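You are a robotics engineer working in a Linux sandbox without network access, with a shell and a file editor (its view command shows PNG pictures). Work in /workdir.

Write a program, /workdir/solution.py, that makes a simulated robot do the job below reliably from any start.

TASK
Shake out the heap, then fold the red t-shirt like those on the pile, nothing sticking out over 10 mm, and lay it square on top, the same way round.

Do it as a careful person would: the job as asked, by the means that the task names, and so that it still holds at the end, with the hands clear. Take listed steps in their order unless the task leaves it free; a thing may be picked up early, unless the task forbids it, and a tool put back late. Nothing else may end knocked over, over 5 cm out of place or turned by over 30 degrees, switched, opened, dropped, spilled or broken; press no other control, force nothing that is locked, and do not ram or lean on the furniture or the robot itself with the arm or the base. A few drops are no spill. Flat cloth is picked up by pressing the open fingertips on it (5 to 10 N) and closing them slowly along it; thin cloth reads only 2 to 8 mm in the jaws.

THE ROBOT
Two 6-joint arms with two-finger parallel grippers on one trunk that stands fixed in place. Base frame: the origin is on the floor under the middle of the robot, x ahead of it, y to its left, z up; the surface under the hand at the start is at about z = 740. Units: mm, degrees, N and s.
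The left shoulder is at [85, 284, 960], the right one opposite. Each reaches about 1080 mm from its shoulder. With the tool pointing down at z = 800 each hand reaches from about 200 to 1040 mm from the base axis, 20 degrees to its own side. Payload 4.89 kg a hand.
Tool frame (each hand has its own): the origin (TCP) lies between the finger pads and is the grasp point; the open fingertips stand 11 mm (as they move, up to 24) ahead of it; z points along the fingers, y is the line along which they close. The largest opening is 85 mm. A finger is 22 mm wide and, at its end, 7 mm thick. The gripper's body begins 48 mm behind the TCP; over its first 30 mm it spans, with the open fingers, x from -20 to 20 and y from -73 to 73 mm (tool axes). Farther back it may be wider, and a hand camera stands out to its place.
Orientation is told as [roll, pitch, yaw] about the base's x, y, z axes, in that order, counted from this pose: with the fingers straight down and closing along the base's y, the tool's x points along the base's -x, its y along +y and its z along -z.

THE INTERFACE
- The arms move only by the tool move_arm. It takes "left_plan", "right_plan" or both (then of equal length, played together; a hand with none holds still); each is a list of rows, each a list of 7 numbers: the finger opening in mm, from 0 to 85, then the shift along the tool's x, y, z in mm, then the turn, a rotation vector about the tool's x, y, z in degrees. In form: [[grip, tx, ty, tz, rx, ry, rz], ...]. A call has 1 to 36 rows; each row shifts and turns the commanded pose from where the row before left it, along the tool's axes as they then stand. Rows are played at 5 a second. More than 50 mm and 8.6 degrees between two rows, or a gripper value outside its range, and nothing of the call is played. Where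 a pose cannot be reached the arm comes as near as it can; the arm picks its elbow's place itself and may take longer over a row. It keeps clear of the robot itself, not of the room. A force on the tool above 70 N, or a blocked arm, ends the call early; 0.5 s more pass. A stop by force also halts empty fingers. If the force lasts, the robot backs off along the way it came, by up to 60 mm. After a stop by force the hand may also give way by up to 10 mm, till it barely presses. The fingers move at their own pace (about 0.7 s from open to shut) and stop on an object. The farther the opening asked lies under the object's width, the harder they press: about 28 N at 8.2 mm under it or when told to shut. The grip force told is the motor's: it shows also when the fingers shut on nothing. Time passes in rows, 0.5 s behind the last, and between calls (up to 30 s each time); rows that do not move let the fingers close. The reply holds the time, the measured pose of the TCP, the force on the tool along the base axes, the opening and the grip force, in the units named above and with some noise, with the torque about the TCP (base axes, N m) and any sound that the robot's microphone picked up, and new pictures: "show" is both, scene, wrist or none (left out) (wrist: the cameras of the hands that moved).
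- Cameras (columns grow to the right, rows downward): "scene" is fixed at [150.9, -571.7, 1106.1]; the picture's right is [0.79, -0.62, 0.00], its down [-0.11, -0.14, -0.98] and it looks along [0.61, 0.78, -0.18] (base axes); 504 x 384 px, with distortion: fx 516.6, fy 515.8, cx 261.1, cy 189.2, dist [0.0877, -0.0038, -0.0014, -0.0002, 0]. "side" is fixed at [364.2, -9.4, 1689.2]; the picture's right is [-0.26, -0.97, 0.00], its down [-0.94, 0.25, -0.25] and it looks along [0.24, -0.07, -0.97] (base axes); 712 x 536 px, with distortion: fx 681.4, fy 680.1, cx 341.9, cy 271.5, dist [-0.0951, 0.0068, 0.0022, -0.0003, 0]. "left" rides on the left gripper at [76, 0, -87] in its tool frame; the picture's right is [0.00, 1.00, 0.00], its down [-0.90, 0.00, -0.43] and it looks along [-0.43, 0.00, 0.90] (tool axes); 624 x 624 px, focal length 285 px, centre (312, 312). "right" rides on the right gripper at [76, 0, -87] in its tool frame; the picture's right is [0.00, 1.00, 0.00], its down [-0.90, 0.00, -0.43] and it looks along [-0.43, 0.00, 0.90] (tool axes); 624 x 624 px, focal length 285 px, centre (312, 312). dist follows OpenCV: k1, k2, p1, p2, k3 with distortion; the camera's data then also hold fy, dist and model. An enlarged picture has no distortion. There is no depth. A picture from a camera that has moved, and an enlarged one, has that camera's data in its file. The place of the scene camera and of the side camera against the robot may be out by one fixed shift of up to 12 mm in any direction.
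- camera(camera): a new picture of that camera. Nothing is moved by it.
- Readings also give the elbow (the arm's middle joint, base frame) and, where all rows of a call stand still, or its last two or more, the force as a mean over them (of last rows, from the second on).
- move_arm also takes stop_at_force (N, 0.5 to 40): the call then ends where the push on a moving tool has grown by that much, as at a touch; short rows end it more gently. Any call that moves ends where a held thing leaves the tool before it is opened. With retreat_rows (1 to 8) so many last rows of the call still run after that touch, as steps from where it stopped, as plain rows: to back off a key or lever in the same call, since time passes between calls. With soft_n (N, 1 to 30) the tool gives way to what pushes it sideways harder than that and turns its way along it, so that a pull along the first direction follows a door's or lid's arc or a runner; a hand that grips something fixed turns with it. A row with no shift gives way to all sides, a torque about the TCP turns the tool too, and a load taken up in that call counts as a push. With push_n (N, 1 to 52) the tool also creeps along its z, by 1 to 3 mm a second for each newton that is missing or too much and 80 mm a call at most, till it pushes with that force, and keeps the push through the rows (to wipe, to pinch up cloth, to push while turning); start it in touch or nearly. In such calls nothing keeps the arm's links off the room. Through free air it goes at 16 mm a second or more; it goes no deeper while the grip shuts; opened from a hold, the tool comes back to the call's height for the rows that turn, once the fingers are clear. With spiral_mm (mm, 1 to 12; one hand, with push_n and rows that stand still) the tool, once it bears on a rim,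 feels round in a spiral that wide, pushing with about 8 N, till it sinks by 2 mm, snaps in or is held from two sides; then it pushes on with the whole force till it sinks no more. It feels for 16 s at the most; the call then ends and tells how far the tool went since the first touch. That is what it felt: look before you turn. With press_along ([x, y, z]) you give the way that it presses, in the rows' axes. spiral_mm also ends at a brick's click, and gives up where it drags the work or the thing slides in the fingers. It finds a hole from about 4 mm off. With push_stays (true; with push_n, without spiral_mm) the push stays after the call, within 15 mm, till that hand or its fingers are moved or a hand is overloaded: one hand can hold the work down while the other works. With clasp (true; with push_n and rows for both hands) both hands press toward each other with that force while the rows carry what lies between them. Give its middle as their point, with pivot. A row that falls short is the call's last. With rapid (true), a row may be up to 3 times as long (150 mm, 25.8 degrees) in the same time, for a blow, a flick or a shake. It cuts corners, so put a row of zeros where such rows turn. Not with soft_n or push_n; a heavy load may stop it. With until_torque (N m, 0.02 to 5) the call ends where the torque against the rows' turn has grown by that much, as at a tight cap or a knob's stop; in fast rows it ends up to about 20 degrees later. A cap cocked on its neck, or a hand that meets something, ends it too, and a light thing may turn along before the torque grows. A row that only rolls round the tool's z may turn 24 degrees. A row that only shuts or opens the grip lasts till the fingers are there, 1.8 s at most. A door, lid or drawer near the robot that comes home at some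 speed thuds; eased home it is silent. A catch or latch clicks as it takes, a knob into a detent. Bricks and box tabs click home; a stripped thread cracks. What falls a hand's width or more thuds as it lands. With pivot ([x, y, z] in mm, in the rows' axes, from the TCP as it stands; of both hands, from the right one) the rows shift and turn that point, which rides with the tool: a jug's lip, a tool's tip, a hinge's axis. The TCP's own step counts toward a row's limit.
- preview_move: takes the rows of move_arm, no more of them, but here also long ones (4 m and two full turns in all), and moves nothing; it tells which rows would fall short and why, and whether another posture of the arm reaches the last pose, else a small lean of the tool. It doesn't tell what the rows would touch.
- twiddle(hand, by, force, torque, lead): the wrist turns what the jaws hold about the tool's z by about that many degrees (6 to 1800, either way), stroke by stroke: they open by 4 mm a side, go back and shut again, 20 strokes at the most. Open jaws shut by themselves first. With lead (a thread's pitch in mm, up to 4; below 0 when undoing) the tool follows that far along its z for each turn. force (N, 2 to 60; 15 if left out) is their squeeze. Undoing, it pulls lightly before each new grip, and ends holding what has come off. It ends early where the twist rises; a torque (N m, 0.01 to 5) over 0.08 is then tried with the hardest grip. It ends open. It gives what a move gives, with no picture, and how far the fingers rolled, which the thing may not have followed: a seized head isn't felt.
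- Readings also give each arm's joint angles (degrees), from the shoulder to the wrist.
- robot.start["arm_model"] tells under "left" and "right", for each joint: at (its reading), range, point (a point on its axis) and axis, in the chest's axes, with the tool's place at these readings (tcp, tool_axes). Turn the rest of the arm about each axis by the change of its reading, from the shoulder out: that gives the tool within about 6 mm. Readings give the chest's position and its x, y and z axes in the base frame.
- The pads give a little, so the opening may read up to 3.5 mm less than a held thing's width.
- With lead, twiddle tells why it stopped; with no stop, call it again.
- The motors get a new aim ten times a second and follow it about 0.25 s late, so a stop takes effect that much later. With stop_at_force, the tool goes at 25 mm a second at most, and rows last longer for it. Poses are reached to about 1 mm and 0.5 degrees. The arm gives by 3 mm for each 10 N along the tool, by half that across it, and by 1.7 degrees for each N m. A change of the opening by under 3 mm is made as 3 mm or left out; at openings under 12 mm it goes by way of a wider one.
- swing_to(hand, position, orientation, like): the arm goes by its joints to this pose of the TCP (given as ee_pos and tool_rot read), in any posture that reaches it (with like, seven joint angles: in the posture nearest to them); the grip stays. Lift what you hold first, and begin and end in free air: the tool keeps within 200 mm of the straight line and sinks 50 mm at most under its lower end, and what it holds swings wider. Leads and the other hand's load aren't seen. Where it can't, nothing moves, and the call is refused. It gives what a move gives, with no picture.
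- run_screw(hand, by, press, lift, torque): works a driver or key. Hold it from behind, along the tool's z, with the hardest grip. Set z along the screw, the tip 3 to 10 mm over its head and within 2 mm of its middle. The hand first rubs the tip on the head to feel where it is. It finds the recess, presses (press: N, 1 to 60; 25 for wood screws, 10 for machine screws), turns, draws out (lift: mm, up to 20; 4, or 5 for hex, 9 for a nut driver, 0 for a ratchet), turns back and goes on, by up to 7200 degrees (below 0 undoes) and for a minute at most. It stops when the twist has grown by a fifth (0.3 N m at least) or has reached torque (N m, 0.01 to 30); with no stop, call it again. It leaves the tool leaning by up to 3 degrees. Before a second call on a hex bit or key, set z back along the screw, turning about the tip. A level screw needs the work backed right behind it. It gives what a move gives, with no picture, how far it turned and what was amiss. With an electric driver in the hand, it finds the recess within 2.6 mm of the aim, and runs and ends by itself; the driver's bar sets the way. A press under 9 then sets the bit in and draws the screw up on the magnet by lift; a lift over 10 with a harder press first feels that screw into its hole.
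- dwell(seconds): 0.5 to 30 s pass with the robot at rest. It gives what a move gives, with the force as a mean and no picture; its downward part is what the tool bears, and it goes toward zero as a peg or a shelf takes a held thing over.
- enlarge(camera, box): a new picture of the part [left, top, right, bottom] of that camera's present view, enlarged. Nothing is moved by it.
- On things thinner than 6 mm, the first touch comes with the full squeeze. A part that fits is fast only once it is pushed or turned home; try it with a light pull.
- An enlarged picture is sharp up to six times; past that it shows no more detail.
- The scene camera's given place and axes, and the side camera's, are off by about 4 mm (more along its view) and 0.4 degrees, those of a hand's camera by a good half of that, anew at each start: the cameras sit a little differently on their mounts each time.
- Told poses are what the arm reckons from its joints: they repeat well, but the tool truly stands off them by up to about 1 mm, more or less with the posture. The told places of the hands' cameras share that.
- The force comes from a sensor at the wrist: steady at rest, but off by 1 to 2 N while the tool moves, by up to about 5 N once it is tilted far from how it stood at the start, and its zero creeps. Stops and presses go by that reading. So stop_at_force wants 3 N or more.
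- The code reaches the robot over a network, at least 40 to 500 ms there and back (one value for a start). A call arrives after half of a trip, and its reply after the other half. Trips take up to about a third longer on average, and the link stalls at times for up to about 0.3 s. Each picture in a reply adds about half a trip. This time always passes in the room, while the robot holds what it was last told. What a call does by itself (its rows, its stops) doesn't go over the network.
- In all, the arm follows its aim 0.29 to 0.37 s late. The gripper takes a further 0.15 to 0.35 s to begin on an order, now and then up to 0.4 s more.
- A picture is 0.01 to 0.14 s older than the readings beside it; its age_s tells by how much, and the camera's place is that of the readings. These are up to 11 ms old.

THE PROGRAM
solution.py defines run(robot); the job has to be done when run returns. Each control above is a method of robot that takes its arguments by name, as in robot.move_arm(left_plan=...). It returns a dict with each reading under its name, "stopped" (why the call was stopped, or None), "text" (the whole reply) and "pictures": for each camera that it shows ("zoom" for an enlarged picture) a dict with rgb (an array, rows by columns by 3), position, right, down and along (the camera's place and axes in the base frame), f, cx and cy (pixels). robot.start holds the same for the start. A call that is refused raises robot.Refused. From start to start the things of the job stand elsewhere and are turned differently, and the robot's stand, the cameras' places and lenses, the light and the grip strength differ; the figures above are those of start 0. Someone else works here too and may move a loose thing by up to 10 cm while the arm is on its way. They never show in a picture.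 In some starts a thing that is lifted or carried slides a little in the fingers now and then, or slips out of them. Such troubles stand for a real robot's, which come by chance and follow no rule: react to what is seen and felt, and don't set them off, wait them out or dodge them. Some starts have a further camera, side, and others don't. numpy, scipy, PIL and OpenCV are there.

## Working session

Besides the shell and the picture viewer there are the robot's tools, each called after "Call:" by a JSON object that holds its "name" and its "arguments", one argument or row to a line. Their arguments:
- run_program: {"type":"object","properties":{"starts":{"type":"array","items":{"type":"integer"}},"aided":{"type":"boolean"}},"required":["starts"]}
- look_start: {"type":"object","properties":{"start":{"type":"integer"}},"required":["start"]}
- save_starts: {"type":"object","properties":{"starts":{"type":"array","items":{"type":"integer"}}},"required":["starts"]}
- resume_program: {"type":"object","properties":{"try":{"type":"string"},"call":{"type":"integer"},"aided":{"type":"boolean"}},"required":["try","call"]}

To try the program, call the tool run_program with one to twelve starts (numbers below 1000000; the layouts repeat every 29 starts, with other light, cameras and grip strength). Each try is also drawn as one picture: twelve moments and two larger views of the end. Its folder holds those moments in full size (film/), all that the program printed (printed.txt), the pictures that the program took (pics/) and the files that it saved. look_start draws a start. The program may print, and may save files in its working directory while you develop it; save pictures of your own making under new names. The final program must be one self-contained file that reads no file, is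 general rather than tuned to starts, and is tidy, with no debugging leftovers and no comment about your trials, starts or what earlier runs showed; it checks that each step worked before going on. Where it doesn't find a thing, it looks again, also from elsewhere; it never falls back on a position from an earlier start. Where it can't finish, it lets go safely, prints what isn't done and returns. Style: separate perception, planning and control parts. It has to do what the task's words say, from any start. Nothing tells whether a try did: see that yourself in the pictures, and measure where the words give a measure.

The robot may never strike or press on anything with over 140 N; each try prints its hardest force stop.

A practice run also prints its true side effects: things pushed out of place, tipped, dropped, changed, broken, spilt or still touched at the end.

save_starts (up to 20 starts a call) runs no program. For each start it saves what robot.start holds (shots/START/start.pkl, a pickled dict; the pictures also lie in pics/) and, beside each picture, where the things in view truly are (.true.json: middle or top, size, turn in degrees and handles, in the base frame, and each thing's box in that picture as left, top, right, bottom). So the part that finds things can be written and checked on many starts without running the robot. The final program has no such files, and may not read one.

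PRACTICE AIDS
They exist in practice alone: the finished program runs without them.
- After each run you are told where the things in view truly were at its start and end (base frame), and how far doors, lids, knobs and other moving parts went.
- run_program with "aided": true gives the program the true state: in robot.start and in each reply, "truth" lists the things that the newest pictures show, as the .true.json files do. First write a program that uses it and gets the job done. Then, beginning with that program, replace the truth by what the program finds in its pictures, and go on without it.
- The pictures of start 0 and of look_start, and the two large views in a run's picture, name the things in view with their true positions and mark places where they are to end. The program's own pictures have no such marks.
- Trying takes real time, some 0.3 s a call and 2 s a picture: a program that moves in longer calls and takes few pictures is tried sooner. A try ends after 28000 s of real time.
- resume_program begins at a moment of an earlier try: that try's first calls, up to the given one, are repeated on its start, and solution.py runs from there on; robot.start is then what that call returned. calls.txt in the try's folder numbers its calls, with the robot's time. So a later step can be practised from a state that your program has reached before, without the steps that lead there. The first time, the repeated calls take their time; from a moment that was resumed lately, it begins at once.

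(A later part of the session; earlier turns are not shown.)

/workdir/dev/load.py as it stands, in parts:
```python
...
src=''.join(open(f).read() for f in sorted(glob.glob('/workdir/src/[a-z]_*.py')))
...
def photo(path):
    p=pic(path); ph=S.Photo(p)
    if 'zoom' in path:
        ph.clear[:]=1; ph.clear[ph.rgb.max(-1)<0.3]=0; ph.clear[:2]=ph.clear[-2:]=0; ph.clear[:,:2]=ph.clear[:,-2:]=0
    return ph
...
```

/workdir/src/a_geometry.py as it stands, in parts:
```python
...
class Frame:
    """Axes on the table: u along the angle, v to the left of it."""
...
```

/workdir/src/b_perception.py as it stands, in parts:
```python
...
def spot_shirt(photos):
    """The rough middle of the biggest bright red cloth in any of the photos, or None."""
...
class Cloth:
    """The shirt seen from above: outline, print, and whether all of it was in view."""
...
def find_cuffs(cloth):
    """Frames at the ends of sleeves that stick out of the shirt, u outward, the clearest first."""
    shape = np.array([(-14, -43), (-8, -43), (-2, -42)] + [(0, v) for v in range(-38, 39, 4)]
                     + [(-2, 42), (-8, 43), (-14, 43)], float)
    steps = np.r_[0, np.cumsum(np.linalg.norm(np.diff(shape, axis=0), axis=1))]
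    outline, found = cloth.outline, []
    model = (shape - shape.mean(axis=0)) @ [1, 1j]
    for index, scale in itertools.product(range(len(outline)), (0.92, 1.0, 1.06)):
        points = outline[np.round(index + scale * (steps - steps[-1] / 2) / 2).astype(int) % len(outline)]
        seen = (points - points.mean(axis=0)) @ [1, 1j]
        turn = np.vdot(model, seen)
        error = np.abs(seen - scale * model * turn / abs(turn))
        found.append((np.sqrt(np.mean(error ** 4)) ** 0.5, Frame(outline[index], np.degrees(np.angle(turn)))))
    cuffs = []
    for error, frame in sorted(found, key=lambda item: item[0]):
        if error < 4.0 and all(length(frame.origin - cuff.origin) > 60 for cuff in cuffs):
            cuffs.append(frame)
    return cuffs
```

```bash
cd /workdir; cat src/c_planning.py src/d_control.py
```

```text
# ======================================================================================
# Planning
# ======================================================================================

@dataclass(frozen=True)
class Hold:
    """A pinch across an edge: one finger so deep on the cloth, the other on the table outside."""
    edge: np.ndarray
    inward: np.ndarray
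    depth: float = 22.0
    opening: float = 32.0

    @property
    def point(self):
        return self.edge + self.depth * self.inward

    def pose(self, z=TABLE + 5, lean=0.0):
        middle = self.point - self.opening / 2 * self.inward
        return Pose(at(middle, z), heading(self.inward) - 90, -lean * self.inward, self.opening)


def assign(tracks):
    """Share tracks out to the hands.  Returns ({hand: poses}, margin); below 0 it can't be done."""
    options = {}
    for (number, track), hand, flip in itertools.product(enumerate(tracks), HANDS, range(-540, 541, 180)):
        if max(abs(pose.yaw + flip) for pose in track) > 235:
            continue
        poses = [within_reach(hand, pose.but(yaw=pose.yaw + flip), level_fingers=k == 0)
                 for k, pose in enumerate(track)]
        postures = [Posture(hand, pose) for pose in poses]
        margin = min(min(10 * p.reach, 10 * p.from_trunk, 4 * p.twist, 4 * p.above_table) for p in postures)
        strain = [np.subtract(a.lean, b.lean) for a, b in zip(poses, track)]
        cost = (abs(strain[0] @ toward(poses[0].yaw + 90)) * 4 + length(strain[0]) + length(strain[-1]) / 2
                + abs(poses[0].yaw) / 15)
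        options.setdefault((number, hand), []).append((poses, postures, margin, cost))
    best = (-np.inf, {}, -1000.0)
    for hands in itertools.permutations(HANDS, len(tracks)):
        for choice in itertools.product(*[options.get(key, []) for key in enumerate(hands)]):
            margin = min(option[2] for option in choice)
            if len(choice) == 2:
                margin = min([margin] + [a.gap(b) for a, b in zip(choice[0][1], choice[1][1])])
            worth = min(margin, 70) + 5 * min(margin, 10) - sum(option[3] for option in choice)
            if worth > best[0]:
                best = (worth, {hand: option[0] for hand, option in zip(hands, choice)}, margin)
    return best[1:]


def lookout(hand, target, height):
    """A pose from which the hand's camera looks down on the target, a little from its own side."""
    ideal = target + np.array([-0.07 * height, 140.0 * SIDE[hand]])
    for retreat in range(0, 700, 15):
        place = ideal + retreat * unit(ARM_BASE[hand][:2] - ideal)
        off = np.degrees(np.arctan2(target - place, height))
        lean = -np.array([off[0] - 4, off[1] - np.clip(off[1], -14, 14)])
        pose = Pose(np.zeros(3), 0.0, lean, 85.0)
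        pose = pose.but(tip=at(place, TABLE + height) - pose.axes() @ [76, 0, -111])
        if Posture(hand, pose).reach > 20:
            break
    return within_reach(hand, pose)


def arm_distance(hand, points):
    return np.linalg.norm(points - ARM_BASE[hand][:2], axis=-1)


@dataclass(frozen=True)
class Spread:
    """One round of lifting, shaking and laying the shirt out by drawing it over the table.

    The footprint is how it will lie: u is the way it is drawn, the holds end at u = 0, v = offsets.
    """
    holds: tuple
    offsets: tuple
    footprint: np.ndarray
    angles: tuple
    either_way: bool = False

    @property
    def drop(self):
        return float(-self.footprint[:, 0].min())


DRAW = 70.0


def sites(room, spread):
    """For each direction the best place to lay the shirt out, the best first."""
    outline = trace(spread.footprint, 18.0)[0]
    swept = np.vstack([outline - [DRAW * part, 0] for part in (0.5, 1.0)])
    places = WORKSPACE.xy[::4, ::4][room.table[::4, ::4] > 10][:, None]
    found = []
    for angle, penalty in spread.angles:
        turn = Frame(np.zeros(2), angle)
        points = places + turn.world(outline)
        clearance = np.minimum(room.on_table(points).min(axis=1),
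                               room.over_table(places + turn.world(swept)).min(axis=1) + 15)
        cost = penalty - np.minimum(clearance, 45) - 2 * np.minimum(clearance, 15)
        cost += np.maximum(340 - points[..., 0].min(axis=1), 0)
        distances = np.array([arm_distance(hand, points) for hand in HANDS])
        cost += 0.5 * np.maximum(distances.min(axis=0).max(axis=1) - 850, 0)
        cost += 0.5 * np.maximum(330 - distances.min(axis=(0, 2)), 0)
        if len(spread.holds) == 2:
            cost += 0.15 * np.maximum(distances.max(axis=(0, 2)) - 880, 0)
        start = places[:, 0] - (spread.drop + DRAW) * turn.u
        cost += 0.3 * np.maximum(np.min([arm_distance(hand, start) for hand in HANDS], axis=0) - 820, 0)
        found.append((cost.min(), Frame(places[cost.argmin(), 0], angle)))
    return [frame for _, frame in sorted(found, key=lambda item: item[0])]


def spread_tracks(spread, site, offsets):
    """Key poses of each hold: pinch, lift, hang over the site, start of the draw, down."""
    points = np.array([hold.point for hold in spread.holds])
    ends = site.world([(0, offset) for offset in offsets])
    if len(points) == 2:
        turn = wrap(heading(ends[0] - ends[1]) - heading(points[0] - points[1]))
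    else:
        turn = wrap(site.angle - heading(spread.holds[0].inward), 180)
    high = TABLE + spread.drop + 55
    middle = site.world((-spread.drop / 2, 0))
    draw = spread.drop + DRAW
    while min(site.world((-draw, offset))[0] for offset in offsets) < 290:
        draw -= 5
    tracks = []
    for hold, end in zip(spread.holds, ends):
        pinch = hold.pose()
        hanging = end - site.origin
        halfway = Frame(np.zeros(2), -turn / 2).world(hanging)
        track = [pinch, Pose(pinch.tip + 70 * UP, pinch.yaw),
                 Pose(at((points.mean(axis=0) + middle) / 2 + halfway, high - 40), pinch.yaw + turn / 2),
                 Pose(at(middle + hanging, high), pinch.yaw + turn),
                 Pose(at(end - draw * site.u, high - 25), pinch.yaw + turn),
                 Pose(at(end - 50 * site.u, TABLE + 48), pinch.yaw + turn, 12 * site.u),
                 Pose(at(end, TABLE + 16), pinch.yaw + turn, 25 * site.u)]
        tracks.append(track)
    return tracks


def plan_spread(room, spread):
    """Returns ({hand: key poses}, site), or None if the arms can't do this round anywhere."""
    orders = [spread.offsets] + ([spread.offsets[::-1]] if spread.either_way else [])
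    for site, offsets in itertools.product(sites(room, spread)[:6], orders):
        plan, margin = assign(spread_tracks(spread, site, offsets))
        if margin > 8:
            return plan, site
    return None


def fan(*middles, spread=30, step=10):
    return tuple((middle + off, 0.3 * abs(off)) for middle in middles for off in range(-spread, spread + 1, step))


def farthest(cloth, direction, near=None, radius=np.inf):
    """The point of the outline that reaches farthest in a direction, near a place if one is given."""
    points = cloth.outline
    if near is not None:
        points = points[np.linalg.norm(points - near, axis=1) < radius]
    return points[np.argmax(points @ direction)] if len(points) else None


def edge_along(cloth, point, outward):
    """Where a ray from a point of the shirt leaves it."""
    ray = point + np.arange(0, 300.0)[:, None] * outward
    inside = np.nonzero(cloth.grid.sample(cloth.mask, ray) > 0.5)[0]
    if not len(inside):
        return np.array(point, float)
    gaps = np.nonzero(np.diff(inside) > 3)[0]
    return ray[inside[gaps[0]] if len(gaps) else inside[-1]]


def tip_hold(cloth, tip):
    """A hold on a point that sticks out, the jaws closing toward the cloth behind it."""
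    near = cloth.points[np.linalg.norm(cloth.points - tip, axis=1) < 35]
    return Hold(tip, unit(near.mean(axis=0) - tip), 26, 36)


def cuff_hold(cuff):
    return Hold(cuff.origin, -cuff.u, 18, 30)


def corner_hold(cloth, corner, outward, sideways, inset=15.0, **size):
    """A hold across the edge that faces outward, next to the corner it makes with the sideways edge."""
    side = edge_along(cloth, corner - 22 * outward - 40 * sideways, sideways)
    return Hold(edge_along(cloth, side - inset * sideways - 15 * outward, outward), -outward, **size)


def hem_corners(fit):
    """Both corners of the hem if they lie bare about where the pattern has them, else None."""
    corners = []
    for side in (1, -1):
        expected = fit.frame.world(on_side(HEM, side))
        corner = farthest(fit.cloth, unit(fit.frame.u + side * fit.frame.v), expected, 70)
        if corner is None or length(corner - expected) > 45:
            return None
        corners.append(corner)
    return corners if 230 < length(corners[0] - corners[1]) < 305 else None


def hem_spread(fit, corners, angles):
    """Take the hem by its corners and lay the shirt on its face."""
    across = unit(corners[0] - corners[1])
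    outward = np.array([across[1], -across[0]])
    holds = tuple(corner_hold(fit.cloth, corner, outward, side * across) for corner, side in zip(corners, (1, -1)))
    slack = np.clip(2 * HEM[1] - length(corners[0] - corners[1]), 0, 30)
    half = (length(holds[0].point - holds[1].point) + slack) / 2 * (1 if fit.cloth.print is None else -1)
    return Spread(holds, (half, -half), PATTERN - [HEM[0] - holds[0].depth, 0], angles)


def single_spread(hold):
    footprint = np.array([(20, 45), (-440, 110), (-440, -110), (20, -45)], float)
    return Spread((hold,), (0.0,), footprint, fan(0, 180, spread=45, step=15))


def pair_spread(holds, span, drop):
    half = span / 2
    footprint = np.array([(25, half + 20), (-90, half + 10), (-110, 160), (-drop, 150), (-drop, -150),
                          (-110, -160), (-90, -half - 10), (25, -half - 20)], float)
    return Spread(tuple(holds), (half, -half), footprint, fan(180), either_way=True)


def fold_track(hold, goal, height, end_z, lean=35.0):
    """Carry a held edge over in an arc and set it down at the goal."""
    pinch = hold.pose()
    start, way = pinch.tip[:2], unit(goal - hold.point)
    track = [pinch]
    for part, rise, tilt in ((0.14, 0.5, 0.0), (0.32, 0.88, 0.1), (0.5, 1.0, 0.3), (0.7, 0.88, 0.6),
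                             (0.88, 0.5, 0.9), (1.0, 0.0, 1.0)):
        z = pinch.tip[2] + part * (end_z - pinch.tip[2]) + rise * height
        track.append(Pose(at(start + part * (goal - start), z), pinch.yaw, tilt * lean * way))
    return track


def side_fold_tracks(cloth, frame, side, half_width):
    """Fold one side, with its sleeve, onto the back.  The hem end is made a little narrower."""
    outward = side * frame.v
    local = frame.local(cloth.outline)
    upper = local[local[:, 0] < 200]
    tip = upper[np.argmax(side * upper[:, 1])]
    inside = frame.local(cloth.points)
    section = inside[(np.abs(side * inside[:, 1] - (side * tip[1] - 18)) < 3) & (inside[:, 0] < 220)]
    level = np.clip(tip[0], section[:, 0].min() + 12, section[:, 0].max() - 12)
    hem = frame.local(edge_along(cloth, frame.world((300, side * 110)), frame.u))[0]
    tracks = []
    for u, fold in ((level, half_width), (hem - 15, half_width - 4)):
        hold = Hold(edge_along(cloth, frame.world((u, side * 100)), outward), -outward)
        radius = side * frame.local(hold.point)[1] - fold
        goal = frame.world((u, side * (fold - radius + 7)))
        tracks.append(fold_track(hold, goal, min(radius + 5, 0.6 * radius + 20), TABLE + 18))
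    return tracks


def half_fold_tracks(cloth, frame, top_length):
    """Bring the shoulders over to the hem, so that the front lies on top."""
    hem = [frame.local(edge_along(cloth, frame.world((300, v)), frame.u))[0] for v in (-55, 0, 55)]
    sides = [frame.local(edge_along(cloth, frame.world((np.mean(hem) - 40, 0)), side * frame.v))[1] for side in (1, -1)]
    holds = [corner_hold(cloth, frame.world(on_side(SHOULDER, side)), -frame.u, side * frame.v, 16, depth=28, opening=38)
             for side in (1, -1)]
    held = frame.local([hold.point for hold in holds])
    shift = np.mean(sides) - held[:, 1].mean()
    crease = top_length + 6
    return [fold_track(hold, frame.world((2 * crease - u - 12, v + shift)), 115, TABLE + 28)
            for hold, (u, v) in zip(holds, held)]


def transfer_tracks(cloth, frame, size, pile):
    """Take the packet by all its layers beside the shoulders and draw it onto the pile."""
    level = size[0] / 2 - 48
    turn = wrap(pile.frame.angle - frame.angle)
    drop = level + size[0] / 2
    holds = [Hold(edge_along(cloth, frame.world((level, 0)), side * frame.v), -side * frame.v, 30, 46) for side in (1, -1)]
    tracks = []
    for hold, side in zip(holds, (1, -1)):
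        pinch = hold.pose(TABLE + 12, 16)
        v = frame.local(hold.point)[1] + 3 * side
        out = side * pile.frame.v

        def over_pile(u, z, lean):
            return Pose(at(pile.frame.world((u, v)), pile.top + z), pinch.yaw + turn, lean * out)

        tracks.append([pinch,
                       Pose(at(frame.world((level - 15, v)), TABLE + 80), pinch.yaw, 22 * side * frame.v),
                       Pose(at(frame.world((level - 70, v)), pile.top + drop + 30), pinch.yaw, 25 * side * frame.v),
                       over_pile(-size[0] / 2 - 15, drop + 30, 25),
                       over_pile(-size[0] / 2 + 10, drop - 15, 25),
                       over_pile(level - 45, 62, 30),
                       over_pile(level, 18, 35)])
    return tracks


# ======================================================================================
# Control
# ======================================================================================

class Mishap(Exception):
    """A step didn't go as planned."""


class Hands:
    """Moves the two hands along poses and keeps their latest readings."""

    def __init__(self, robot):
        self.robot, self.reading = robot, robot.start
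        self.grip = {hand: 85.0 for hand in HANDS}

    def pose(self, hand):
        axes = Rotation.from_euler("xyz", self.reading[hand + "_tool_rot"], degrees=True).as_matrix() @ POINTING_DOWN
        tip = np.array(self.reading[hand + "_ee_pos"], float) + FINGERTIP * axes[:, 2]
        back = -axes[:, 2]
        lean = unit(back[:2]) * np.degrees(np.arccos(np.clip(back[2], -1, 1)))
        yaw = heading(Rotation.from_rotvec([lean[1], -lean[0], 0], degrees=True).apply(-axes[:, 0]))
        bearing = arm_heading(hand, tip + TOOL_LENGTH * back)
        return Pose(tip, bearing + wrap(yaw - bearing), lean, self.grip[hand])

    @staticmethod
    def row(start, goal):
        axes = start.axes()
        turn = Rotation.from_matrix(axes.T @ goal.axes()).as_rotvec(degrees=True)
        return [float(value) for value in (goal.grip, *(axes.T @ (goal.tcp() - start.tcp())), *turn)]

    def split(self, keys, step):
        """Steps through the key poses, short enough for one row each; the hands keep in time."""
        here = {hand: self.pose(hand) for hand in keys}
        paths = {hand: [] for hand in keys}
        for k in range(max(len(poses) for poses in keys.values())):
            goal = {hand: poses[min(k, len(poses) - 1)] for hand, poses in keys.items()}
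            rows = np.array([self.row(here[hand], goal[hand]) for hand in keys])
            turn = max(abs(goal[hand].yaw - here[hand].yaw) for hand in keys)
            count = int(np.ceil(max(0.5, np.linalg.norm(rows[:, 1:4], axis=1).max() / step,
                                    np.linalg.norm(rows[:, 4:], axis=1).max() / 8, turn / 8)))
            for hand in keys:
                paths[hand] += [here[hand].blend(goal[hand], (n + 1) / count) for n in range(count)]
            here = goal
        return paths

    def play(self, paths, **options):
        """Play one pose a row.  Raises Mishap if the hands are stopped or don't arrive."""
        count = max(len(path) for path in paths.values())
        for first in range(0, count, 36):
            part = {hand: path[first:first + 36] for hand, path in paths.items()}
            plans = {hand + "_plan": [self.row(a, b) for a, b in zip([self.pose(hand)] + path, path)]
                     for hand, path in part.items()}
            try:
                self.reading = self.robot.move_arm(**plans, **options)
            except self.robot.Refused as refusal:
                raise Mishap(f"a move was refused ({refusal})") from refusal
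            log_move(self, part, options)
            self.grip.update({hand: path[-1].grip for hand, path in part.items()})
            if self.reading["stopped"]:
                raise Mishap(self.reading["stopped"])
            if "push_n" not in options and any(length(self.pose(hand).tip - path[-1].tip) > 20
                                               for hand, path in part.items()):
                raise Mishap("a hand fell short of its goal")

    def move(self, keys, step=46.0, rest=0, **options):
        paths = self.split(keys, step)
        paths = self.split({hand: [within_reach(hand, pose, spare=4.0) for pose in path]
                            for hand, path in paths.items()}, 49.0)
        self.play({hand: path + path[-1:] * rest for hand, path in paths.items()}, **options)

    def least_gap(self, keys):
        paths = self.split(keys, 46.0)
        count = len(next(iter(paths.values())))
        return min(Posture("left", paths["left"][k] if "left" in paths else self.pose("left")).gap(
            Posture("right", paths["right"][k] if "right" in paths else self.pose("right"))) for k in range(count))

    def travel(self, goals, then=None, **options):
        """Bring the empty hands to their goals, above the things on the table and past each other."""
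        def raised(pose, z):
            return pose.but(tip=at(pose.tip, max(pose.tip[2], z)))

        start = {hand: raised(self.pose(hand), TABLE + 110) for hand in HANDS}
        goals = {hand: goals.get(hand) or Pose(at((480, 400 * SIDE[hand]), TABLE + 380), grip=85.0) for hand in HANDS}
        apart = {hand: start[hand].blend(goals[hand], 0.5).shifted([0, 130 * SIDE[hand], 60]) for hand in HANDS}
        routes = [{hand: [start[hand], goals[hand]] for hand in HANDS},
                  {hand: [start[hand], raised(apart[hand], TABLE + 300), goals[hand]] for hand in HANDS}]
        routes += [{first: [start[first], goals[first], goals[first]],
                    other(first): [start[other(first)], start[other(first)], goals[other(first)]]} for first in HANDS]
        route = max(routes, key=lambda keys: min(self.least_gap(keys), 20))
        self.move({hand: route[hand] + (then or {}).get(hand, []) for hand in HANDS}, **options)

    def photos(self, goals):
        self.travel(goals, rest=1, show="wrist")
        return [Photo(self.reading["pictures"][hand], Posture(other(hand), self.pose(other(hand)))) for hand in HANDS]

    def pinch(self, poses, force=7.0):
        """Press the open fingertips on the cloth and shut them."""
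        def touching(pose):
            axes = pose.axes()
            return pose.shifted(UP * (11 * abs(axes[2, 0]) + pose.grip / 2 * abs(axes[2, 1])))

        poses = {hand: touching(pose) for hand, pose in poses.items()}
        self.travel({hand: pose.shifted(90 * UP) for hand, pose in poses.items()},
                    {hand: [pose.shifted(18 * UP), pose] for hand, pose in poses.items()})
        self.play({hand: [self.pose(hand)] * 4 for hand in poses}, push_n=force, **SHOW())
        self.play({hand: [self.pose(hand).but(grip=0.0)] for hand in poses}, **SHOW())

    def release(self, hands, opening=26.0):
        """Open a little, slip the fingers out along their length and rise."""
        keys = {}
        for hand in hands:
            pose = self.pose(hand).but(grip=opening)
            out = pose.shifted(-30 * pose.axes()[:, 2])
            keys[hand] = [pose, out, out.shifted(50 * UP)]
        self.move(keys, step=30)

    def shake(self, hands, direction):
        beats = [(45, 30), (45, 30), (-45, 0), (-45, 0), (45, 30), (45, 30), (0, 0), (0, 0)]
        self.play({hand: [within_reach(hand, self.pose(hand).shifted(at(along * direction, up)), spare=4.0)
                          for along, up in beats] for hand in hands}, rapid=True, **SHOW())

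    def carry(self, plan, step, opening=26.0):
        """Pinch at the first pose of each hand, follow the others and let go."""
        self.pinch({hand: poses[0] for hand, poses in plan.items()})
        self.move({hand: poses[1:] for hand, poses in plan.items()}, step, **SHOW())
        self.release(plan, opening)

    def spread(self, plan, direction):
        """Pinch, lift, shake, draw the cloth out over the table and let go."""
        self.pinch({hand: poses[0] for hand, poses in plan.items()})
        self.move({hand: poses[1:4] for hand, poses in plan.items()})
        self.shake(plan, direction)
        self.move({hand: poses[4:] for hand, poses in plan.items()}, 42, **SHOW())
        self.release(plan)
```

```bash
cd /workdir; cat dev/e8.py dev/devlog.py dev/mk.sh dev/load.py dev/t8.py; ls dev runs
```

```text
def look(H,target,height=480,z=744):
    photos=[]
    for _ in range(3):
        photos+=H.photos({h:lookout(h,target,height) for h in HANDS})
        c=spot_shirt(photos); cloth=Cloth(photos,c,z)
        if cloth.whole: break
        target=cloth.middle; height=max(height,480); log('not whole')
    return cloth,photos
def survey(H):
    photos=H.photos({h:Pose(at((560,220*SIDE[h]),1140),0,(14,0),85) for h in HANDS})
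    photos+=H.photos({h:Pose(at((720,220*SIDE[h]),1120),0,(-14,0),85) for h in HANDS})
    c=spot_shirt(photos); return c,Room(bare_table(photos,c)),spot_pile(photos)
def do_spread(H,room,sp,name,cloth,photos,polys=()):
    dump(name,cloth,photos,marks=[h.point for h in sp.holds],polys=polys)
    plan,site=plan_spread(room,sp); log(name,'site',site,list(plan),sp.offsets)
    H.spread(plan,site.u); return site
def do_carry(H,tracks,name,cloth,photos,step,opening=26,polys=()):
    dump(name,cloth,photos,marks=[t[k].tip[:2] for t in tracks for k in (0,-1)],polys=polys)
    plan,m=assign(tracks); log(name,list(plan),'margin',round(m)); H.carry(plan,step,opening)
def fold_all(H,cloth,photos,pile0):
    fit=Fit(cloth); frame=fit.frame; log('fit',frame,np.mean(fit.misfit<10))
    for side in (1,-1):
        do_carry(H,side_fold_tracks(cloth,frame,side,87),'side',cloth,photos,25,polys=[frame.world(PATTERN)])
        cloth,photos=look(H,frame.world((190,0)),450)
    do_carry(H,half_fold_tracks(cloth,frame,192),'half',cloth,photos,35,30,polys=[frame.world(PATTERN)])
    pile=find_pile(H.photos({h:lookout(h,pile0[0],330) for h in HANDS})); log(pile)
    cloth,photos=look(H,frame.world((290,0)),330,750)
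    f,size=square_up(cloth.outline,cloth.normals,frame.angle); log('packet',f,size)
    do_carry(H,transfer_tracks(cloth,f,size,pile),'transfer',cloth,photos,35,34)
    cloth,photos=look(H,pile.frame.origin,330,pile.top+8)
    dump('end',cloth,photos,pile.top+8,polys=[pile.corners()]); log(square_up(cloth.outline,cloth.normals,pile.frame.angle)); H.robot.camera(camera='scene')
def run(robot):
    H=Hands(robot); SHOWN[0]='both'
    c,room,pile0=survey(H); log(c,pile0,room.front)
    if robot.start['t']>1:
        cloth,photos=look(H,c); fit=Fit(cloth); log(fit.frame)
        site=do_spread(H,room,hem_spread(fit,hem_corners(fit),fan(0)),'hem',cloth,photos,[fit.frame.world(PATTERN)])
        cloth,photos=look(H,site.world((-170,0)))
        return fold_all(H,cloth,photos,pile0)
    cloth,photos=look(H,c,330); cuffs=find_cuffs(cloth); log(cuffs)
    site=do_spread(H,room,single_spread(cuff_hold(cuffs[0])),'single',cloth,photos)
    cloth,photos=look(H,site.world((-210,0))); cuffs=find_cuffs(cloth); log(cuffs)
    holds=[]
    for d in (site.u,-site.u):
        tip=farthest(cloth,d); near=[k for k in cuffs if (tip-k.origin)@d<90]
        holds.append(cuff_hold(near[0]) if near else tip_hold(cloth,tip))
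    site=do_spread(H,room,pair_spread(holds,length(holds[0].point-holds[1].point),260),'pair',cloth,photos)
    cloth,photos=look(H,site.world((-120,0))); fit=Fit(cloth); log(fit.frame,hem_corners(fit))
    dump('after',cloth,photos,polys=[fit.frame.world(PATTERN)])


import time
def log(*a):
    with open('log.txt','a') as f: print(*a,file=f)
_T=[time.time()]; SHOWN=[None]
def SHOW(): return {'show':SHOWN[0]} if SHOWN[0] else {}
def log_move(s,part,options):
    r=s.reading
    log('  move',len(next(iter(part.values()))),*[k for k in options if k!='show'],'t',r['t'],'real %.0f'%(time.time()-_T[0]),(r['stopped'] or '')[:90],*[(h[0],s.pose(h).tip.round().astype(int).tolist(),round(s.pose(h).yaw),np.round(s.pose(h).lean).astype(int).tolist(),'e%.0f'%length(s.pose(h).tip-v[-1].tip),r[h+'_width'],r[h+'_force']) for h,v in part.items()]); _T[0]=time.time()
    tr=r.get('truth')
    for t in ((tr['things'] if isinstance(tr,dict) else tr) if tr else []):
        if 'red' in t['name'] and 'shirt' in t['name']: log('  TRUE',{k:t[k] for k in ('centre','own_corners','neck','lies_open','top_z')})
_N=[0]
def dump(name,cloth,photos,z=744,marks=(),polys=()):
    g=Grid(cloth.middle-270,cloth.middle+270,1.0); rgb,seen=photos[0].rectify(g,z); b,s2=photos[-1].rectify(g,z)
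    first=(seen&~s2)|(seen&(g.xy[...,1]>cloth.middle[1]))
    im=np.ascontiguousarray(np.clip(np.where(first[...,None],rgb,b)[::-1,::-1,::-1]*200,0,255).astype('u1'))
    px=lambda P:np.round((539-(np.asarray(P,float)-g.low))[...,::-1]).astype('i4')
    for P in polys: cv2.polylines(im,[px(P)],True,(255,0,0),1,cv2.LINE_AA)
    for P in marks: cv2.circle(im,tuple(int(c) for c in px(P)),4,(0,160,0),-1)
    _N[0]+=1; cv2.putText(im,'%d %s %s'%(_N[0],name,cloth.middle.round()),(4,16),0,0.5,(160,0,160),1); cv2.imwrite('v%02d.png'%_N[0],im)
#!/bin/bash
cd /workdir; cat src/[a-z]_*.py dev/devlog.py "$@" > solution.py; python3 -c "import ast;ast.parse(open('solution.py').read())"
import glob,json,cv2,numpy as np,sys
src=''.join(open(f).read() for f in sorted(glob.glob('/workdir/src/[a-z]_*.py')))
import types; S=types.ModuleType('S'); sys.modules['S']=S; exec(compile(src,'S','exec'),S.__dict__)
def log(*a): print(*a)
S.log=log
def pic(path):
    p=json.load(open(path.replace('.png','.json'))); p['rgb']=cv2.imread(path)[...,::-1].copy(); return p
def photo(path):
    p=pic(path); ph=S.Photo(p)
    if 'zoom' in path:
        ph.clear[:]=1; ph.clear[ph.rgb.max(-1)<0.3]=0; ph.clear[:2]=ph.clear[-2:]=0; ph.clear[:,:2]=ph.clear[:,-2:]=0
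    return ph
def truth(s):
    T={}
    for f in glob.glob(f'/workdir/shots/{s%29}/pics/*.true.json'):
        for t in json.load(open(f))['things']: T[t['name']]=t
    return T
def show(rgb): return np.ascontiguousarray(np.clip(rgb[::-1,::-1,::-1]*200,0,255).astype('u1'))
def px(grid,P):
    c=(np.asarray(P,float)-grid.low)/grid.step; n=np.array(grid.xy.shape[:2])-1; return np.round((n-c)[...,::-1]).astype('i4')
def tile(ims,cols,out,size=None):
    if size: ims=[cv2.resize(i,None,fx=size/max(i.shape),fy=size/max(i.shape),interpolation=cv2.INTER_AREA) for i in ims]
    h=max(i.shape[0] for i in ims); w=max(i.shape[1] for i in ims); rows=(len(ims)+cols-1)//cols; M=np.zeros((rows*h,cols*w,3),'u1')
    for k,im in enumerate(ims): M[k//cols*h:k//cols*h+im.shape[0],k%cols*w:k%cols*w+im.shape[1]]=im
    cv2.imwrite(out,M)
import sys,time,pickle; sys.path.insert(0,'dev')
from load import *
np.set_printoptions(precision=0,suppress=True)
ims=[]
def draw(cloth,ph,polys=(),marks=()):
    im=show(ph.rectify(cloth.grid,744)[0]); g=cloth.grid
    cv2.polylines(im,[px(g,cloth.outline)],True,(0,255,255),1)
    for P in polys: cv2.polylines(im,[px(g,P)],True,(255,0,0),1)
    for P in marks: cv2.circle(im,tuple(int(c) for c in px(g,P)),5,(0,160,0),-1)
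    ims.append(im[110:-110,110:-110])
for s in (0,2,3,10):
    fs=sorted(f for f in glob.glob(f'runs/010_start{s}/pics/*.png') if 'left' in f or 'right' in f)
    ph=[photo(f) for f in fs[2:6]]; c=S.spot_shirt(ph); room=S.Room(S.bare_table(ph,c)); T=truth(s); y=T['folded yellow t-shirt']
    pile=S.find_pile([photo(f) for f in fs[2:]]); print(s,room.front,S.spot_pile(ph),pile and ((pile.frame.origin-y['centre'][:2]).round(),round(S.wrap(pile.frame.angle-y['yaw']-90),1),round(pile.length),round(pile.width),round(pile.top)))
    ph=[photo(f) for f in fs[6:8]]; t=time.time(); cl=S.Cloth(ph,c,744); cu=S.find_cuffs(cl); print(cl.whole,cl.area,cu,time.time()-t)
    draw(cl,ph[0],marks=[k.origin for k in cu]); t=time.time()
    plan,site=S.plan_spread(room,S.single_spread(S.cuff_hold(cu[0]))); print(site,list(plan),time.time()-t)
for f in ['005_start21/pics/022','005_start13/pics/023','005_start22/pics/025','005_start0/pics/025','005_start9/pics/024','005_start8/pics/033','008_start21/pics/044','008_start21/pics/055']:
    ph=[photo('runs/'+f+'_zoom.png')]; c=S.spot_shirt(ph); cl=S.Cloth(ph,c,744); t=time.time(); fit=S.Fit(cl); hc=S.hem_corners(fit)
    print(f,cl.whole,cl.print,round(fit.score(fit.frame)),hc,round(time.time()-t,1)); draw(cl,ph[0],[fit.frame.world(S.PATTERN)],[k.origin for k in S.find_cuffs(cl)])
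tile(ims,4,'dev/a.png',400)
dev:
a.png
b.png
c.png
cam.py
crop.py
devlog.py
e1.py
e2.py
e3.py
e4.py
e5.py
e6.py
e7.py
e8.py
lib.py
lib2.py
load.py
mk.sh
mont.py
orth.py
ov.py
ov_scene0.png
ov_scene1.png
ov_side0.png
ov_side1.png
starts.py
t1.py
t2.py
t3.py
t4.py
t5.py
t6.py
t7.py
t8.py

runs:
003_start0
004_start0
004_start13
004_start19
004_start9
005_start0
005_start13
005_start17
005_start19
005_start21
005_start22
005_start8
005_start9
006_start21
007_start21
008_start21
009_start21
010_start0
010_start1
010_start10
010_start12
010_start14
010_start2
010_start3
010_start4
010_start5
010_start6
010_start7
010_start9
```

```bash
cd /workdir; python3 - <<'E'
import re
s=open('src/b_perception.py').read()
s=s.replace("found.append((np.sqrt(np.mean(error ** 4)) ** 0.5, Frame(outline[index], np.degrees(np.angle(turn)))))","found.append((np.mean(error ** 4) ** 0.25, Frame(outline[index], np.degrees(np.angle(turn)))))")
open('src/b_perception.py','w').write(s)
E
cat > dev/t9.py <<'E'
import sys; sys.path.insert(0,'dev')
from load import *
import load
src2=src.replace("cuffs.append(frame)","cuffs.append(frame); print('   ',round(error,2),frame.origin.round(),round(frame.angle))")
exec(compile(src2,'S','exec'),S.__dict__)
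for s in (0,1,2,3,4,5,6,7,9,10,12,14):
    fs=sorted(f for f in glob.glob(f'runs/010_start{s}/pics/*.png') if 'left' in f or 'right' in f)
    ph=[photo(f) for f in fs[6:8]]; c=S.spot_shirt(ph); cl=S.Cloth(ph,c,744); print(s,cl.whole,cl.area); S.find_cuffs(cl)
for f in ['005_start21/pics/022','005_start13/pics/023','005_start22/pics/025','005_start0/pics/025','005_start9/pics/024','005_start8/pics/033','008_start21/pics/044','008_start21/pics/055']:
    ph=[photo('runs/'+f+'_zoom.png')]; c=S.spot_shirt(ph); cl=S.Cloth(ph,c,744); print(f); S.find_cuffs(cl)
E
python3 dev/t9.py; bash dev/mk.sh dev/e8.py
```

```text
0 True 30119.0
    2.21 [631. 167.] 158
    3.43 [684. 202.] 97
1 True 29736.0
    1.79 [664. 233.] 148
    3.21 [721. 260.] 88
2 True 29850.0
    2.1 [590.  21.] 154
    3.36 [645.  53.] 93
3 True 29440.0
    1.27 [ 776. -160.] 142
    3.2 [ 836. -139.] 83
4 True 29928.0
    1.99 [617. 105.] 119
    2.78 [678. 104.] 63
5 True 29360.0
    1.15 [ 610. -116.] 141
    3.09 [669. -97.] 83
6 True 29614.0
    1.29 [726.  29.] 128
    2.59 [787.  37.] 72
7 True 29837.0
    1.15 [655.  27.] 135
    3.16 [717.  40.] 76
9 True 29879.0
    2.24 [586. 229.] 159
    3.57 [639. 266.] 97
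10 True 29196.0
    2.08 [577.  -7.] 116
    2.91 [638. -12.] 59
12 True 29859.0
    1.89 [525. -19.] 149
    3.46 [582.   7.] 89
14 True 29935.0
    2.18 [538.  10.] 161
    3.82 [590.  48.] 99
005_start21/pics/022
    2.53 [627. 215.] 73
    3.15 [476. -63.] -82
    3.92 [357.  -9.] -147
005_start13/pics/023
    2.53 [621. 259.] 74
    2.91 [365.  88.] 179
005_start22/pics/025
    1.98 [674. 204.] 61
    3.94 [360.  33.] -171
005_start0/pics/025
    2.81 [548.   5.] -75
    3.21 [671. 188.] 64
    3.77 [397. 314.] 129
005_start9/pics/024
    3.71 [682. 107.] -6
005_start8/pics/033
    3.67 [385. 259.] 142
    3.96 [686. 213.] -57
008_start21/pics/044
008_start21/pics/055
    3.64 [706.  61.] -22
    3.89 [724. 223.] -4
    3.99 [370.  39.] -149
```

Call:
{"name": "run_program", "arguments": {
  "starts": [0,4,9,22]
}}

```text
start 0: the program crashed; ended at 8 s after 3 calls; force stops 0; side effects: none; picture: runs/011_start0/film.png
truly, at the start (base frame, mm): patched red t-shirt middle [722.0, 109.0, 763.0], its own corners (two of the hem, then the upper outer ends) [[643.0, 63.0, 742.0], [728.0, 29.0, 755.0], [802.0, 42.0, 751.0], [658.0, 195.0, 741.0]], the middle of its top edge [835.0, 109.0, 755.0], 24% lying open; short divider middle [545.0, 383.0, 757.0], turned -180.0 degrees; long divider middle [545.0, 418.0, 757.0], turned -180.0 degrees; short divider middle [545.0, 453.0, 757.0], turned -180.0 degrees; divider holder middle [545.0, 453.0, 746.0], turned -90.0 degrees; long divider middle [545.0, 488.0, 757.0], turned -180.0 degrees; folded yellow t-shirt middle [618.0, -203.0, 770.0], turned -73.0 degrees; short divider middle [545.0, 523.0, 757.0], turned -180.0 degrees; green button tube middle [398.0, 487.0, 762.0], turned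 -90.0 degrees; folded blue t-shirt middle [621.0, -193.0, 750.0], turned -76.0 degrees; pink chalk shaker middle [332.0, 450.0, 760.0], turned -90.0 degrees; blue darning wool middle [332.0, 525.0, 761.0], turned -90.0 degrees; number four slice middle [605.0, -500.0, 749.0], turned -180.0 degrees
truly, at the end (base frame, mm): patched red t-shirt middle [722.0, 109.0, 763.0], its own corners (two of the hem, then the upper outer ends) [[643.0, 63.0, 742.0], [728.0, 29.0, 755.0], [802.0, 42.0, 751.0], [658.0, 195.0, 741.0]], the middle of its top edge [835.0, 109.0, 755.0], 24% lying open; folded yellow t-shirt middle [618.0, -203.0, 770.0], turned -73.0 degrees; folded blue t-shirt middle [621.0, -193.0, 750.0], turned -76.0 degrees; short divider middle [545.0, 383.0, 757.0], turned -180.0 degrees; long divider middle [545.0, 418.0, 757.0], turned -180.0 degrees; short divider middle [545.0, 453.0, 757.0], turned -180.0 degrees; divider holder middle [545.0, 453.0, 746.0], turned -90.0 degrees; long divider middle [545.0, 488.0, 757.0], turned -180.0 degrees; short divider middle [545.0, 523.0, 757.0], turned -180.0 degrees
Traceback (most recent call last):
  File "solution.py", line 1039, in run
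    cloth,photos=look(H,c,330); cuffs=find_cuffs(cloth); log(cuffs)
                 ~~~~^^^^^^^^^
  File "solution.py", line 1004, in look
    c=spot_shirt(photos); cloth=Cloth(photos,c,z)
                                ~~~~~^^^^^^^^^^^^
  File "solution.py", line 328, in __init__
    self.grid = grid = Grid(middle - 380, middle + 380, 1.0)
                            ~~~~~~~^~~~~
TypeError: unsupported operand type(s) for -: 'NoneType' and 'int'

start 4: the program crashed; ended at 8 s after 3 calls; force stops 0; side effects: none; picture: runs/011_start4/film.png
truly, at the start (base frame, mm): patched red t-shirt middle [653.0, 1.0, 763.0], its own corners (two of the hem, then the upper outer ends) [[562.0, 13.0, 742.0], [608.0, -66.0, 755.0], [675.0, -100.0, 751.0], [654.0, 109.0, 741.0]], the middle of its top edge [742.0, -67.0, 755.0], 24% lying open; folded yellow t-shirt middle [566.0, -255.0, 770.0], turned -125.0 degrees; folded blue t-shirt middle [567.0, -251.0, 750.0], turned -128.0 degrees; short divider middle [495.0, 283.0, 757.0], turned -180.0 degrees; long divider middle [495.0, 318.0, 757.0], turned -180.0 degrees; short divider middle [495.0, 353.0, 757.0], turned -180.0 degrees; divider holder middle [495.0, 353.0, 746.0], turned -90.0 degrees; number two slice middle [675.0, -601.0, 749.0], turned -180.0 degrees; long divider middle [495.0, 388.0, 757.0], turned -180.0 degrees; hem plate middle [778.0, -610.0, 744.0], turned 90.0 degrees; short divider middle [495.0, 423.0, 757.0], turned -180.0 degrees; number four slice middle [555.0, -599.0, 749.0], turned -180.0 degrees; green button tube middle [348.0, 388.0, 762.0], turned -90.0 degrees; number eight slice middle [675.0, -683.0, 749.0], turned -180.0 degrees; turned stem middle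 [770.0, -695.0, 756.0], turned 90.0 degrees
truly, at the end (base frame, mm): patched red t-shirt middle [653.0, 1.0, 763.0], its own corners (two of the hem, then the upper outer ends) [[562.0, 13.0, 742.0], [608.0, -66.0, 755.0], [675.0, -100.0, 751.0], [654.0, 109.0, 741.0]], the middle of its top edge [742.0, -67.0, 755.0], 24% lying open; folded yellow t-shirt middle [566.0, -255.0, 770.0], turned -125.0 degrees; folded blue t-shirt middle [567.0, -251.0, 750.0], turned -128.0 degrees; short divider middle [495.0, 283.0, 757.0], turned -180.0 degrees; long divider middle [495.0, 318.0, 757.0], turned -180.0 degrees; short divider middle [495.0, 353.0, 757.0], turned -180.0 degrees; divider holder middle [495.0, 353.0, 746.0], turned -90.0 degrees; long divider middle [495.0, 388.0, 757.0], turned -180.0 degrees; short divider middle [495.0, 423.0, 757.0], turned -180.0 degrees
Traceback (most recent call last):
  File "solution.py", line 1039, in run
    cloth,photos=look(H,c,330); cuffs=find_cuffs(cloth); log(cuffs)
                 ~~~~^^^^^^^^^
  File "solution.py", line 1004, in look
    c=spot_shirt(photos); cloth=Cloth(photos,c,z)
                                ~~~~~^^^^^^^^^^^^
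  File "solution.py", line 328, in __init__
    self.grid = grid = Grid(middle - 380, middle + 380, 1.0)
                            ~~~~~~~^~~~~
TypeError: unsupported operand type(s) for -: 'NoneType' and 'int'

start 9: the program crashed; ended at 10 s after 3 calls; force stops 0; side effects: none; picture: runs/011_start9/film.png
truly, at the start (base frame, mm): patched red t-shirt middle [677.0, 174.0, 763.0], its own corners (two of the hem, then the upper outer ends) [[599.0, 127.0, 742.0], [685.0, 94.0, 755.0], [758.0, 108.0, 751.0], [612.0, 259.0, 741.0]], the middle of its top edge [790.0, 176.0, 755.0], 24% lying open; short divider middle [545.0, 483.0, 757.0], turned -180.0 degrees; long divider middle [545.0, 518.0, 757.0], turned -180.0 degrees; folded yellow t-shirt middle [617.0, -132.0, 770.0], turned -73.0 degrees; short divider middle [545.0, 553.0, 757.0], turned -180.0 degrees; divider holder middle [545.0, 553.0, 746.0], turned -90.0 degrees; folded blue t-shirt middle [620.0, -122.0, 750.0], turned -76.0 degrees; long divider middle [545.0, 588.0, 757.0], turned -180.0 degrees; short divider middle [545.0, 623.0, 757.0], turned -180.0 degrees; green button tube middle [398.0, 587.0, 762.0], turned -90.0 degrees; pink chalk shaker middle [332.0, 550.0, 760.0], turned -90.0 degrees; blue darning wool middle [332.0, 625.0, 761.0], turned -90.0 degrees
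truly, at the end (base frame, mm): patched red t-shirt middle [677.0, 174.0, 763.0], its own corners (two of the hem, then the upper outer ends) [[599.0, 127.0, 742.0], [685.0, 94.0, 755.0], [758.0, 108.0, 751.0], [612.0, 259.0, 741.0]], the middle of its top edge [790.0, 176.0, 755.0], 24% lying open; folded yellow t-shirt middle [617.0, -132.0, 770.0], turned -73.0 degrees; folded blue t-shirt middle [620.0, -122.0, 750.0], turned -76.0 degrees; short divider middle [545.0, 483.0, 757.0], turned -180.0 degrees; long divider middle [545.0, 518.0, 757.0], turned -180.0 degrees; short divider middle [545.0, 553.0, 757.0], turned -180.0 degrees; divider holder middle [545.0, 553.0, 746.0], turned -90.0 degrees; long divider middle [545.0, 588.0, 757.0], turned -180.0 degrees; short divider middle [545.0, 623.0, 757.0], turned -180.0 degrees
Traceback (most recent call last):
  File "solution.py", line 1039, in run
    cloth,photos=look(H,c,330); cuffs=find_cuffs(cloth); log(cuffs)
                 ~~~~^^^^^^^^^
  File "solution.py", line 1004, in look
    c=spot_shirt(photos); cloth=Cloth(photos,c,z)
                                ~~~~~^^^^^^^^^^^^
  File "solution.py", line 328, in __init__
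    self.grid = grid = Grid(middle - 380, middle + 380, 1.0)
                            ~~~~~~~^~~~~
TypeError: unsupported operand type(s) for -: 'NoneType' and 'int'

start 22: the program crashed; ended at 8 s after 3 calls; force stops 0; side effects: none; picture: runs/011_start22/film.png
truly, at the start (base frame, mm): patched red t-shirt middle [667.0, 97.0, 763.0], its own corners (two of the hem, then the upper outer ends) [[581.0, 69.0, 742.0], [657.0, 17.0, 755.0], [732.0, 15.0, 751.0], [623.0, 195.0, 741.0]], the middle of its top edge [778.0, 74.0, 755.0], 24% lying open; folded yellow t-shirt middle [542.0, -186.0, 770.0], turned -72.0 degrees; folded blue t-shirt middle [545.0, -176.0, 750.0], turned -75.0 degrees; short divider middle [495.0, 433.0, 757.0], turned -180.0 degrees; long divider middle [495.0, 468.0, 757.0], turned -180.0 degrees; short divider middle [495.0, 503.0, 757.0], turned -180.0 degrees; long divider middle [495.0, 538.0, 757.0], turned -180.0 degrees; divider holder middle [495.0, 503.0, 746.0], turned -90.0 degrees; short divider middle [495.0, 573.0, 757.0], turned -180.0 degrees; green button tube middle [348.0, 538.0, 762.0], turned -90.0 degrees; number two slice middle [675.0, -451.0, 749.0], turned -180.0 degrees; number four slice middle [555.0, -449.0, 749.0], turned -180.0 degrees; leaflet middle [748.0, 725.0, 873.0], turned -90.0 degrees; pink chalk shaker middle [282.0, 500.0, 760.0], turned -90.0 degrees; blue darning wool middle [282.0, 575.0, 761.0], turned -90.0 degrees; hem plate middle [778.0, -460.0, 744.0], turned 90.0 degrees
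truly, at the end (base frame, mm): patched red t-shirt middle [667.0, 97.0, 763.0], its own corners (two of the hem, then the upper outer ends) [[581.0, 69.0, 742.0], [657.0, 17.0, 755.0], [732.0, 15.0, 751.0], [623.0, 195.0, 741.0]], the middle of its top edge [778.0, 74.0, 755.0], 24% lying open; folded yellow t-shirt middle [542.0, -186.0, 770.0], turned -72.0 degrees; folded blue t-shirt middle [545.0, -176.0, 750.0], turned -75.0 degrees; short divider middle [495.0, 433.0, 757.0], turned -180.0 degrees; long divider middle [495.0, 468.0, 757.0], turned -180.0 degrees; short divider middle [495.0, 503.0, 757.0], turned -180.0 degrees; divider holder middle [495.0, 503.0, 746.0], turned -90.0 degrees; long divider middle [495.0, 538.0, 757.0], turned -180.0 degrees
Traceback (most recent call last):
  File "solution.py", line 1039, in run
    cloth,photos=look(H,c,330); cuffs=find_cuffs(cloth); log(cuffs)
                 ~~~~^^^^^^^^^
  File "solution.py", line 1004, in look
    c=spot_shirt(photos); cloth=Cloth(photos,c,z)
                                ~~~~~^^^^^^^^^^^^
  File "solution.py", line 328, in __init__
    self.grid = grid = Grid(middle - 380, middle + 380, 1.0)
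                            ~~~~~~~^~~~~
TypeError: unsupported operand type(s) for -: 'NoneType' and 'int'
```

Call:
{"name": "resume_program", "arguments": {
  "try": "007_start21",
  "call": 29
}}

```text
start 21: the program crashed; ended at 124 s after 17 calls; force stops 0; side effects: none; picture: runs/012_start21/film.png
truly, at the start (base frame, mm): patched red t-shirt middle [659.0, 38.0, 763.0], its own corners (two of the hem, then the upper outer ends) [[573.0, 8.0, 742.0], [649.0, -42.0, 755.0], [724.0, -43.0, 751.0], [612.0, 135.0, 741.0]], the middle of its top edge [769.0, 17.0, 755.0], 24% lying open; short divider middle [545.0, 383.0, 757.0], turned -180.0 degrees; long divider middle [545.0, 418.0, 757.0], turned -180.0 degrees; short divider middle [545.0, 453.0, 757.0], turned -180.0 degrees; folded yellow t-shirt middle [597.0, -225.0, 770.0], turned -102.0 degrees; divider holder middle [545.0, 453.0, 746.0], turned -90.0 degrees; long divider middle [545.0, 488.0, 757.0], turned -180.0 degrees; folded blue t-shirt middle [601.0, -222.0, 750.0], turned -104.0 degrees; short divider middle [545.0, 523.0, 757.0], turned -180.0 degrees; green button tube middle [398.0, 487.0, 762.0], turned -90.0 degrees; leaflet middle [799.0, 675.0, 873.0], turned -90.0 degrees; pink chalk shaker middle [332.0, 450.0, 760.0], turned -90.0 degrees; blue darning wool middle [332.0, 525.0, 761.0], turned -90.0 degrees
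truly, at the end (base frame, mm): patched red t-shirt middle [528.0, 63.0, 746.0], its own corners (two of the hem, then the upper outer ends) [[724.0, 79.0, 754.0], [697.0, -63.0, 744.0], [433.0, -35.0, 741.0], [473.0, 165.0, 767.0]], the middle of its top edge [359.0, 106.0, 742.0], 73% lying open; folded yellow t-shirt middle [597.0, -225.0, 770.0], turned -102.0 degrees; folded blue t-shirt middle [601.0, -222.0, 750.0], turned -104.0 degrees; short divider middle [545.0, 383.0, 757.0], turned -180.0 degrees; long divider middle [545.0, 418.0, 757.0], turned -180.0 degrees; short divider middle [545.0, 453.0, 757.0], turned -180.0 degrees; divider holder middle [545.0, 453.0, 746.0], turned -90.0 degrees; long divider middle [545.0, 488.0, 757.0], turned -180.0 degrees
Traceback (most recent call last):
  File "solution.py", line 1038, in run
    return fold_all(H,cloth,photos,pile0)
  File "solution.py", line 1023, in fold_all
    cloth,photos=look(H,frame.world((190,0)),450)
                 ~~~~^^^^^^^^^^^^^^^^^^^^^^^^^^^^
  File "solution.py", line 1004, in look
    c=spot_shirt(photos); cloth=Cloth(photos,c,z)
                                ~~~~~^^^^^^^^^^^^
  File "solution.py", line 328, in __init__
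    self.grid = grid = Grid(middle - 380, middle + 380, 1.0)
                            ~~~~~~~^~~~~
TypeError: unsupported operand type(s) for -: 'NoneType' and 'int'
```

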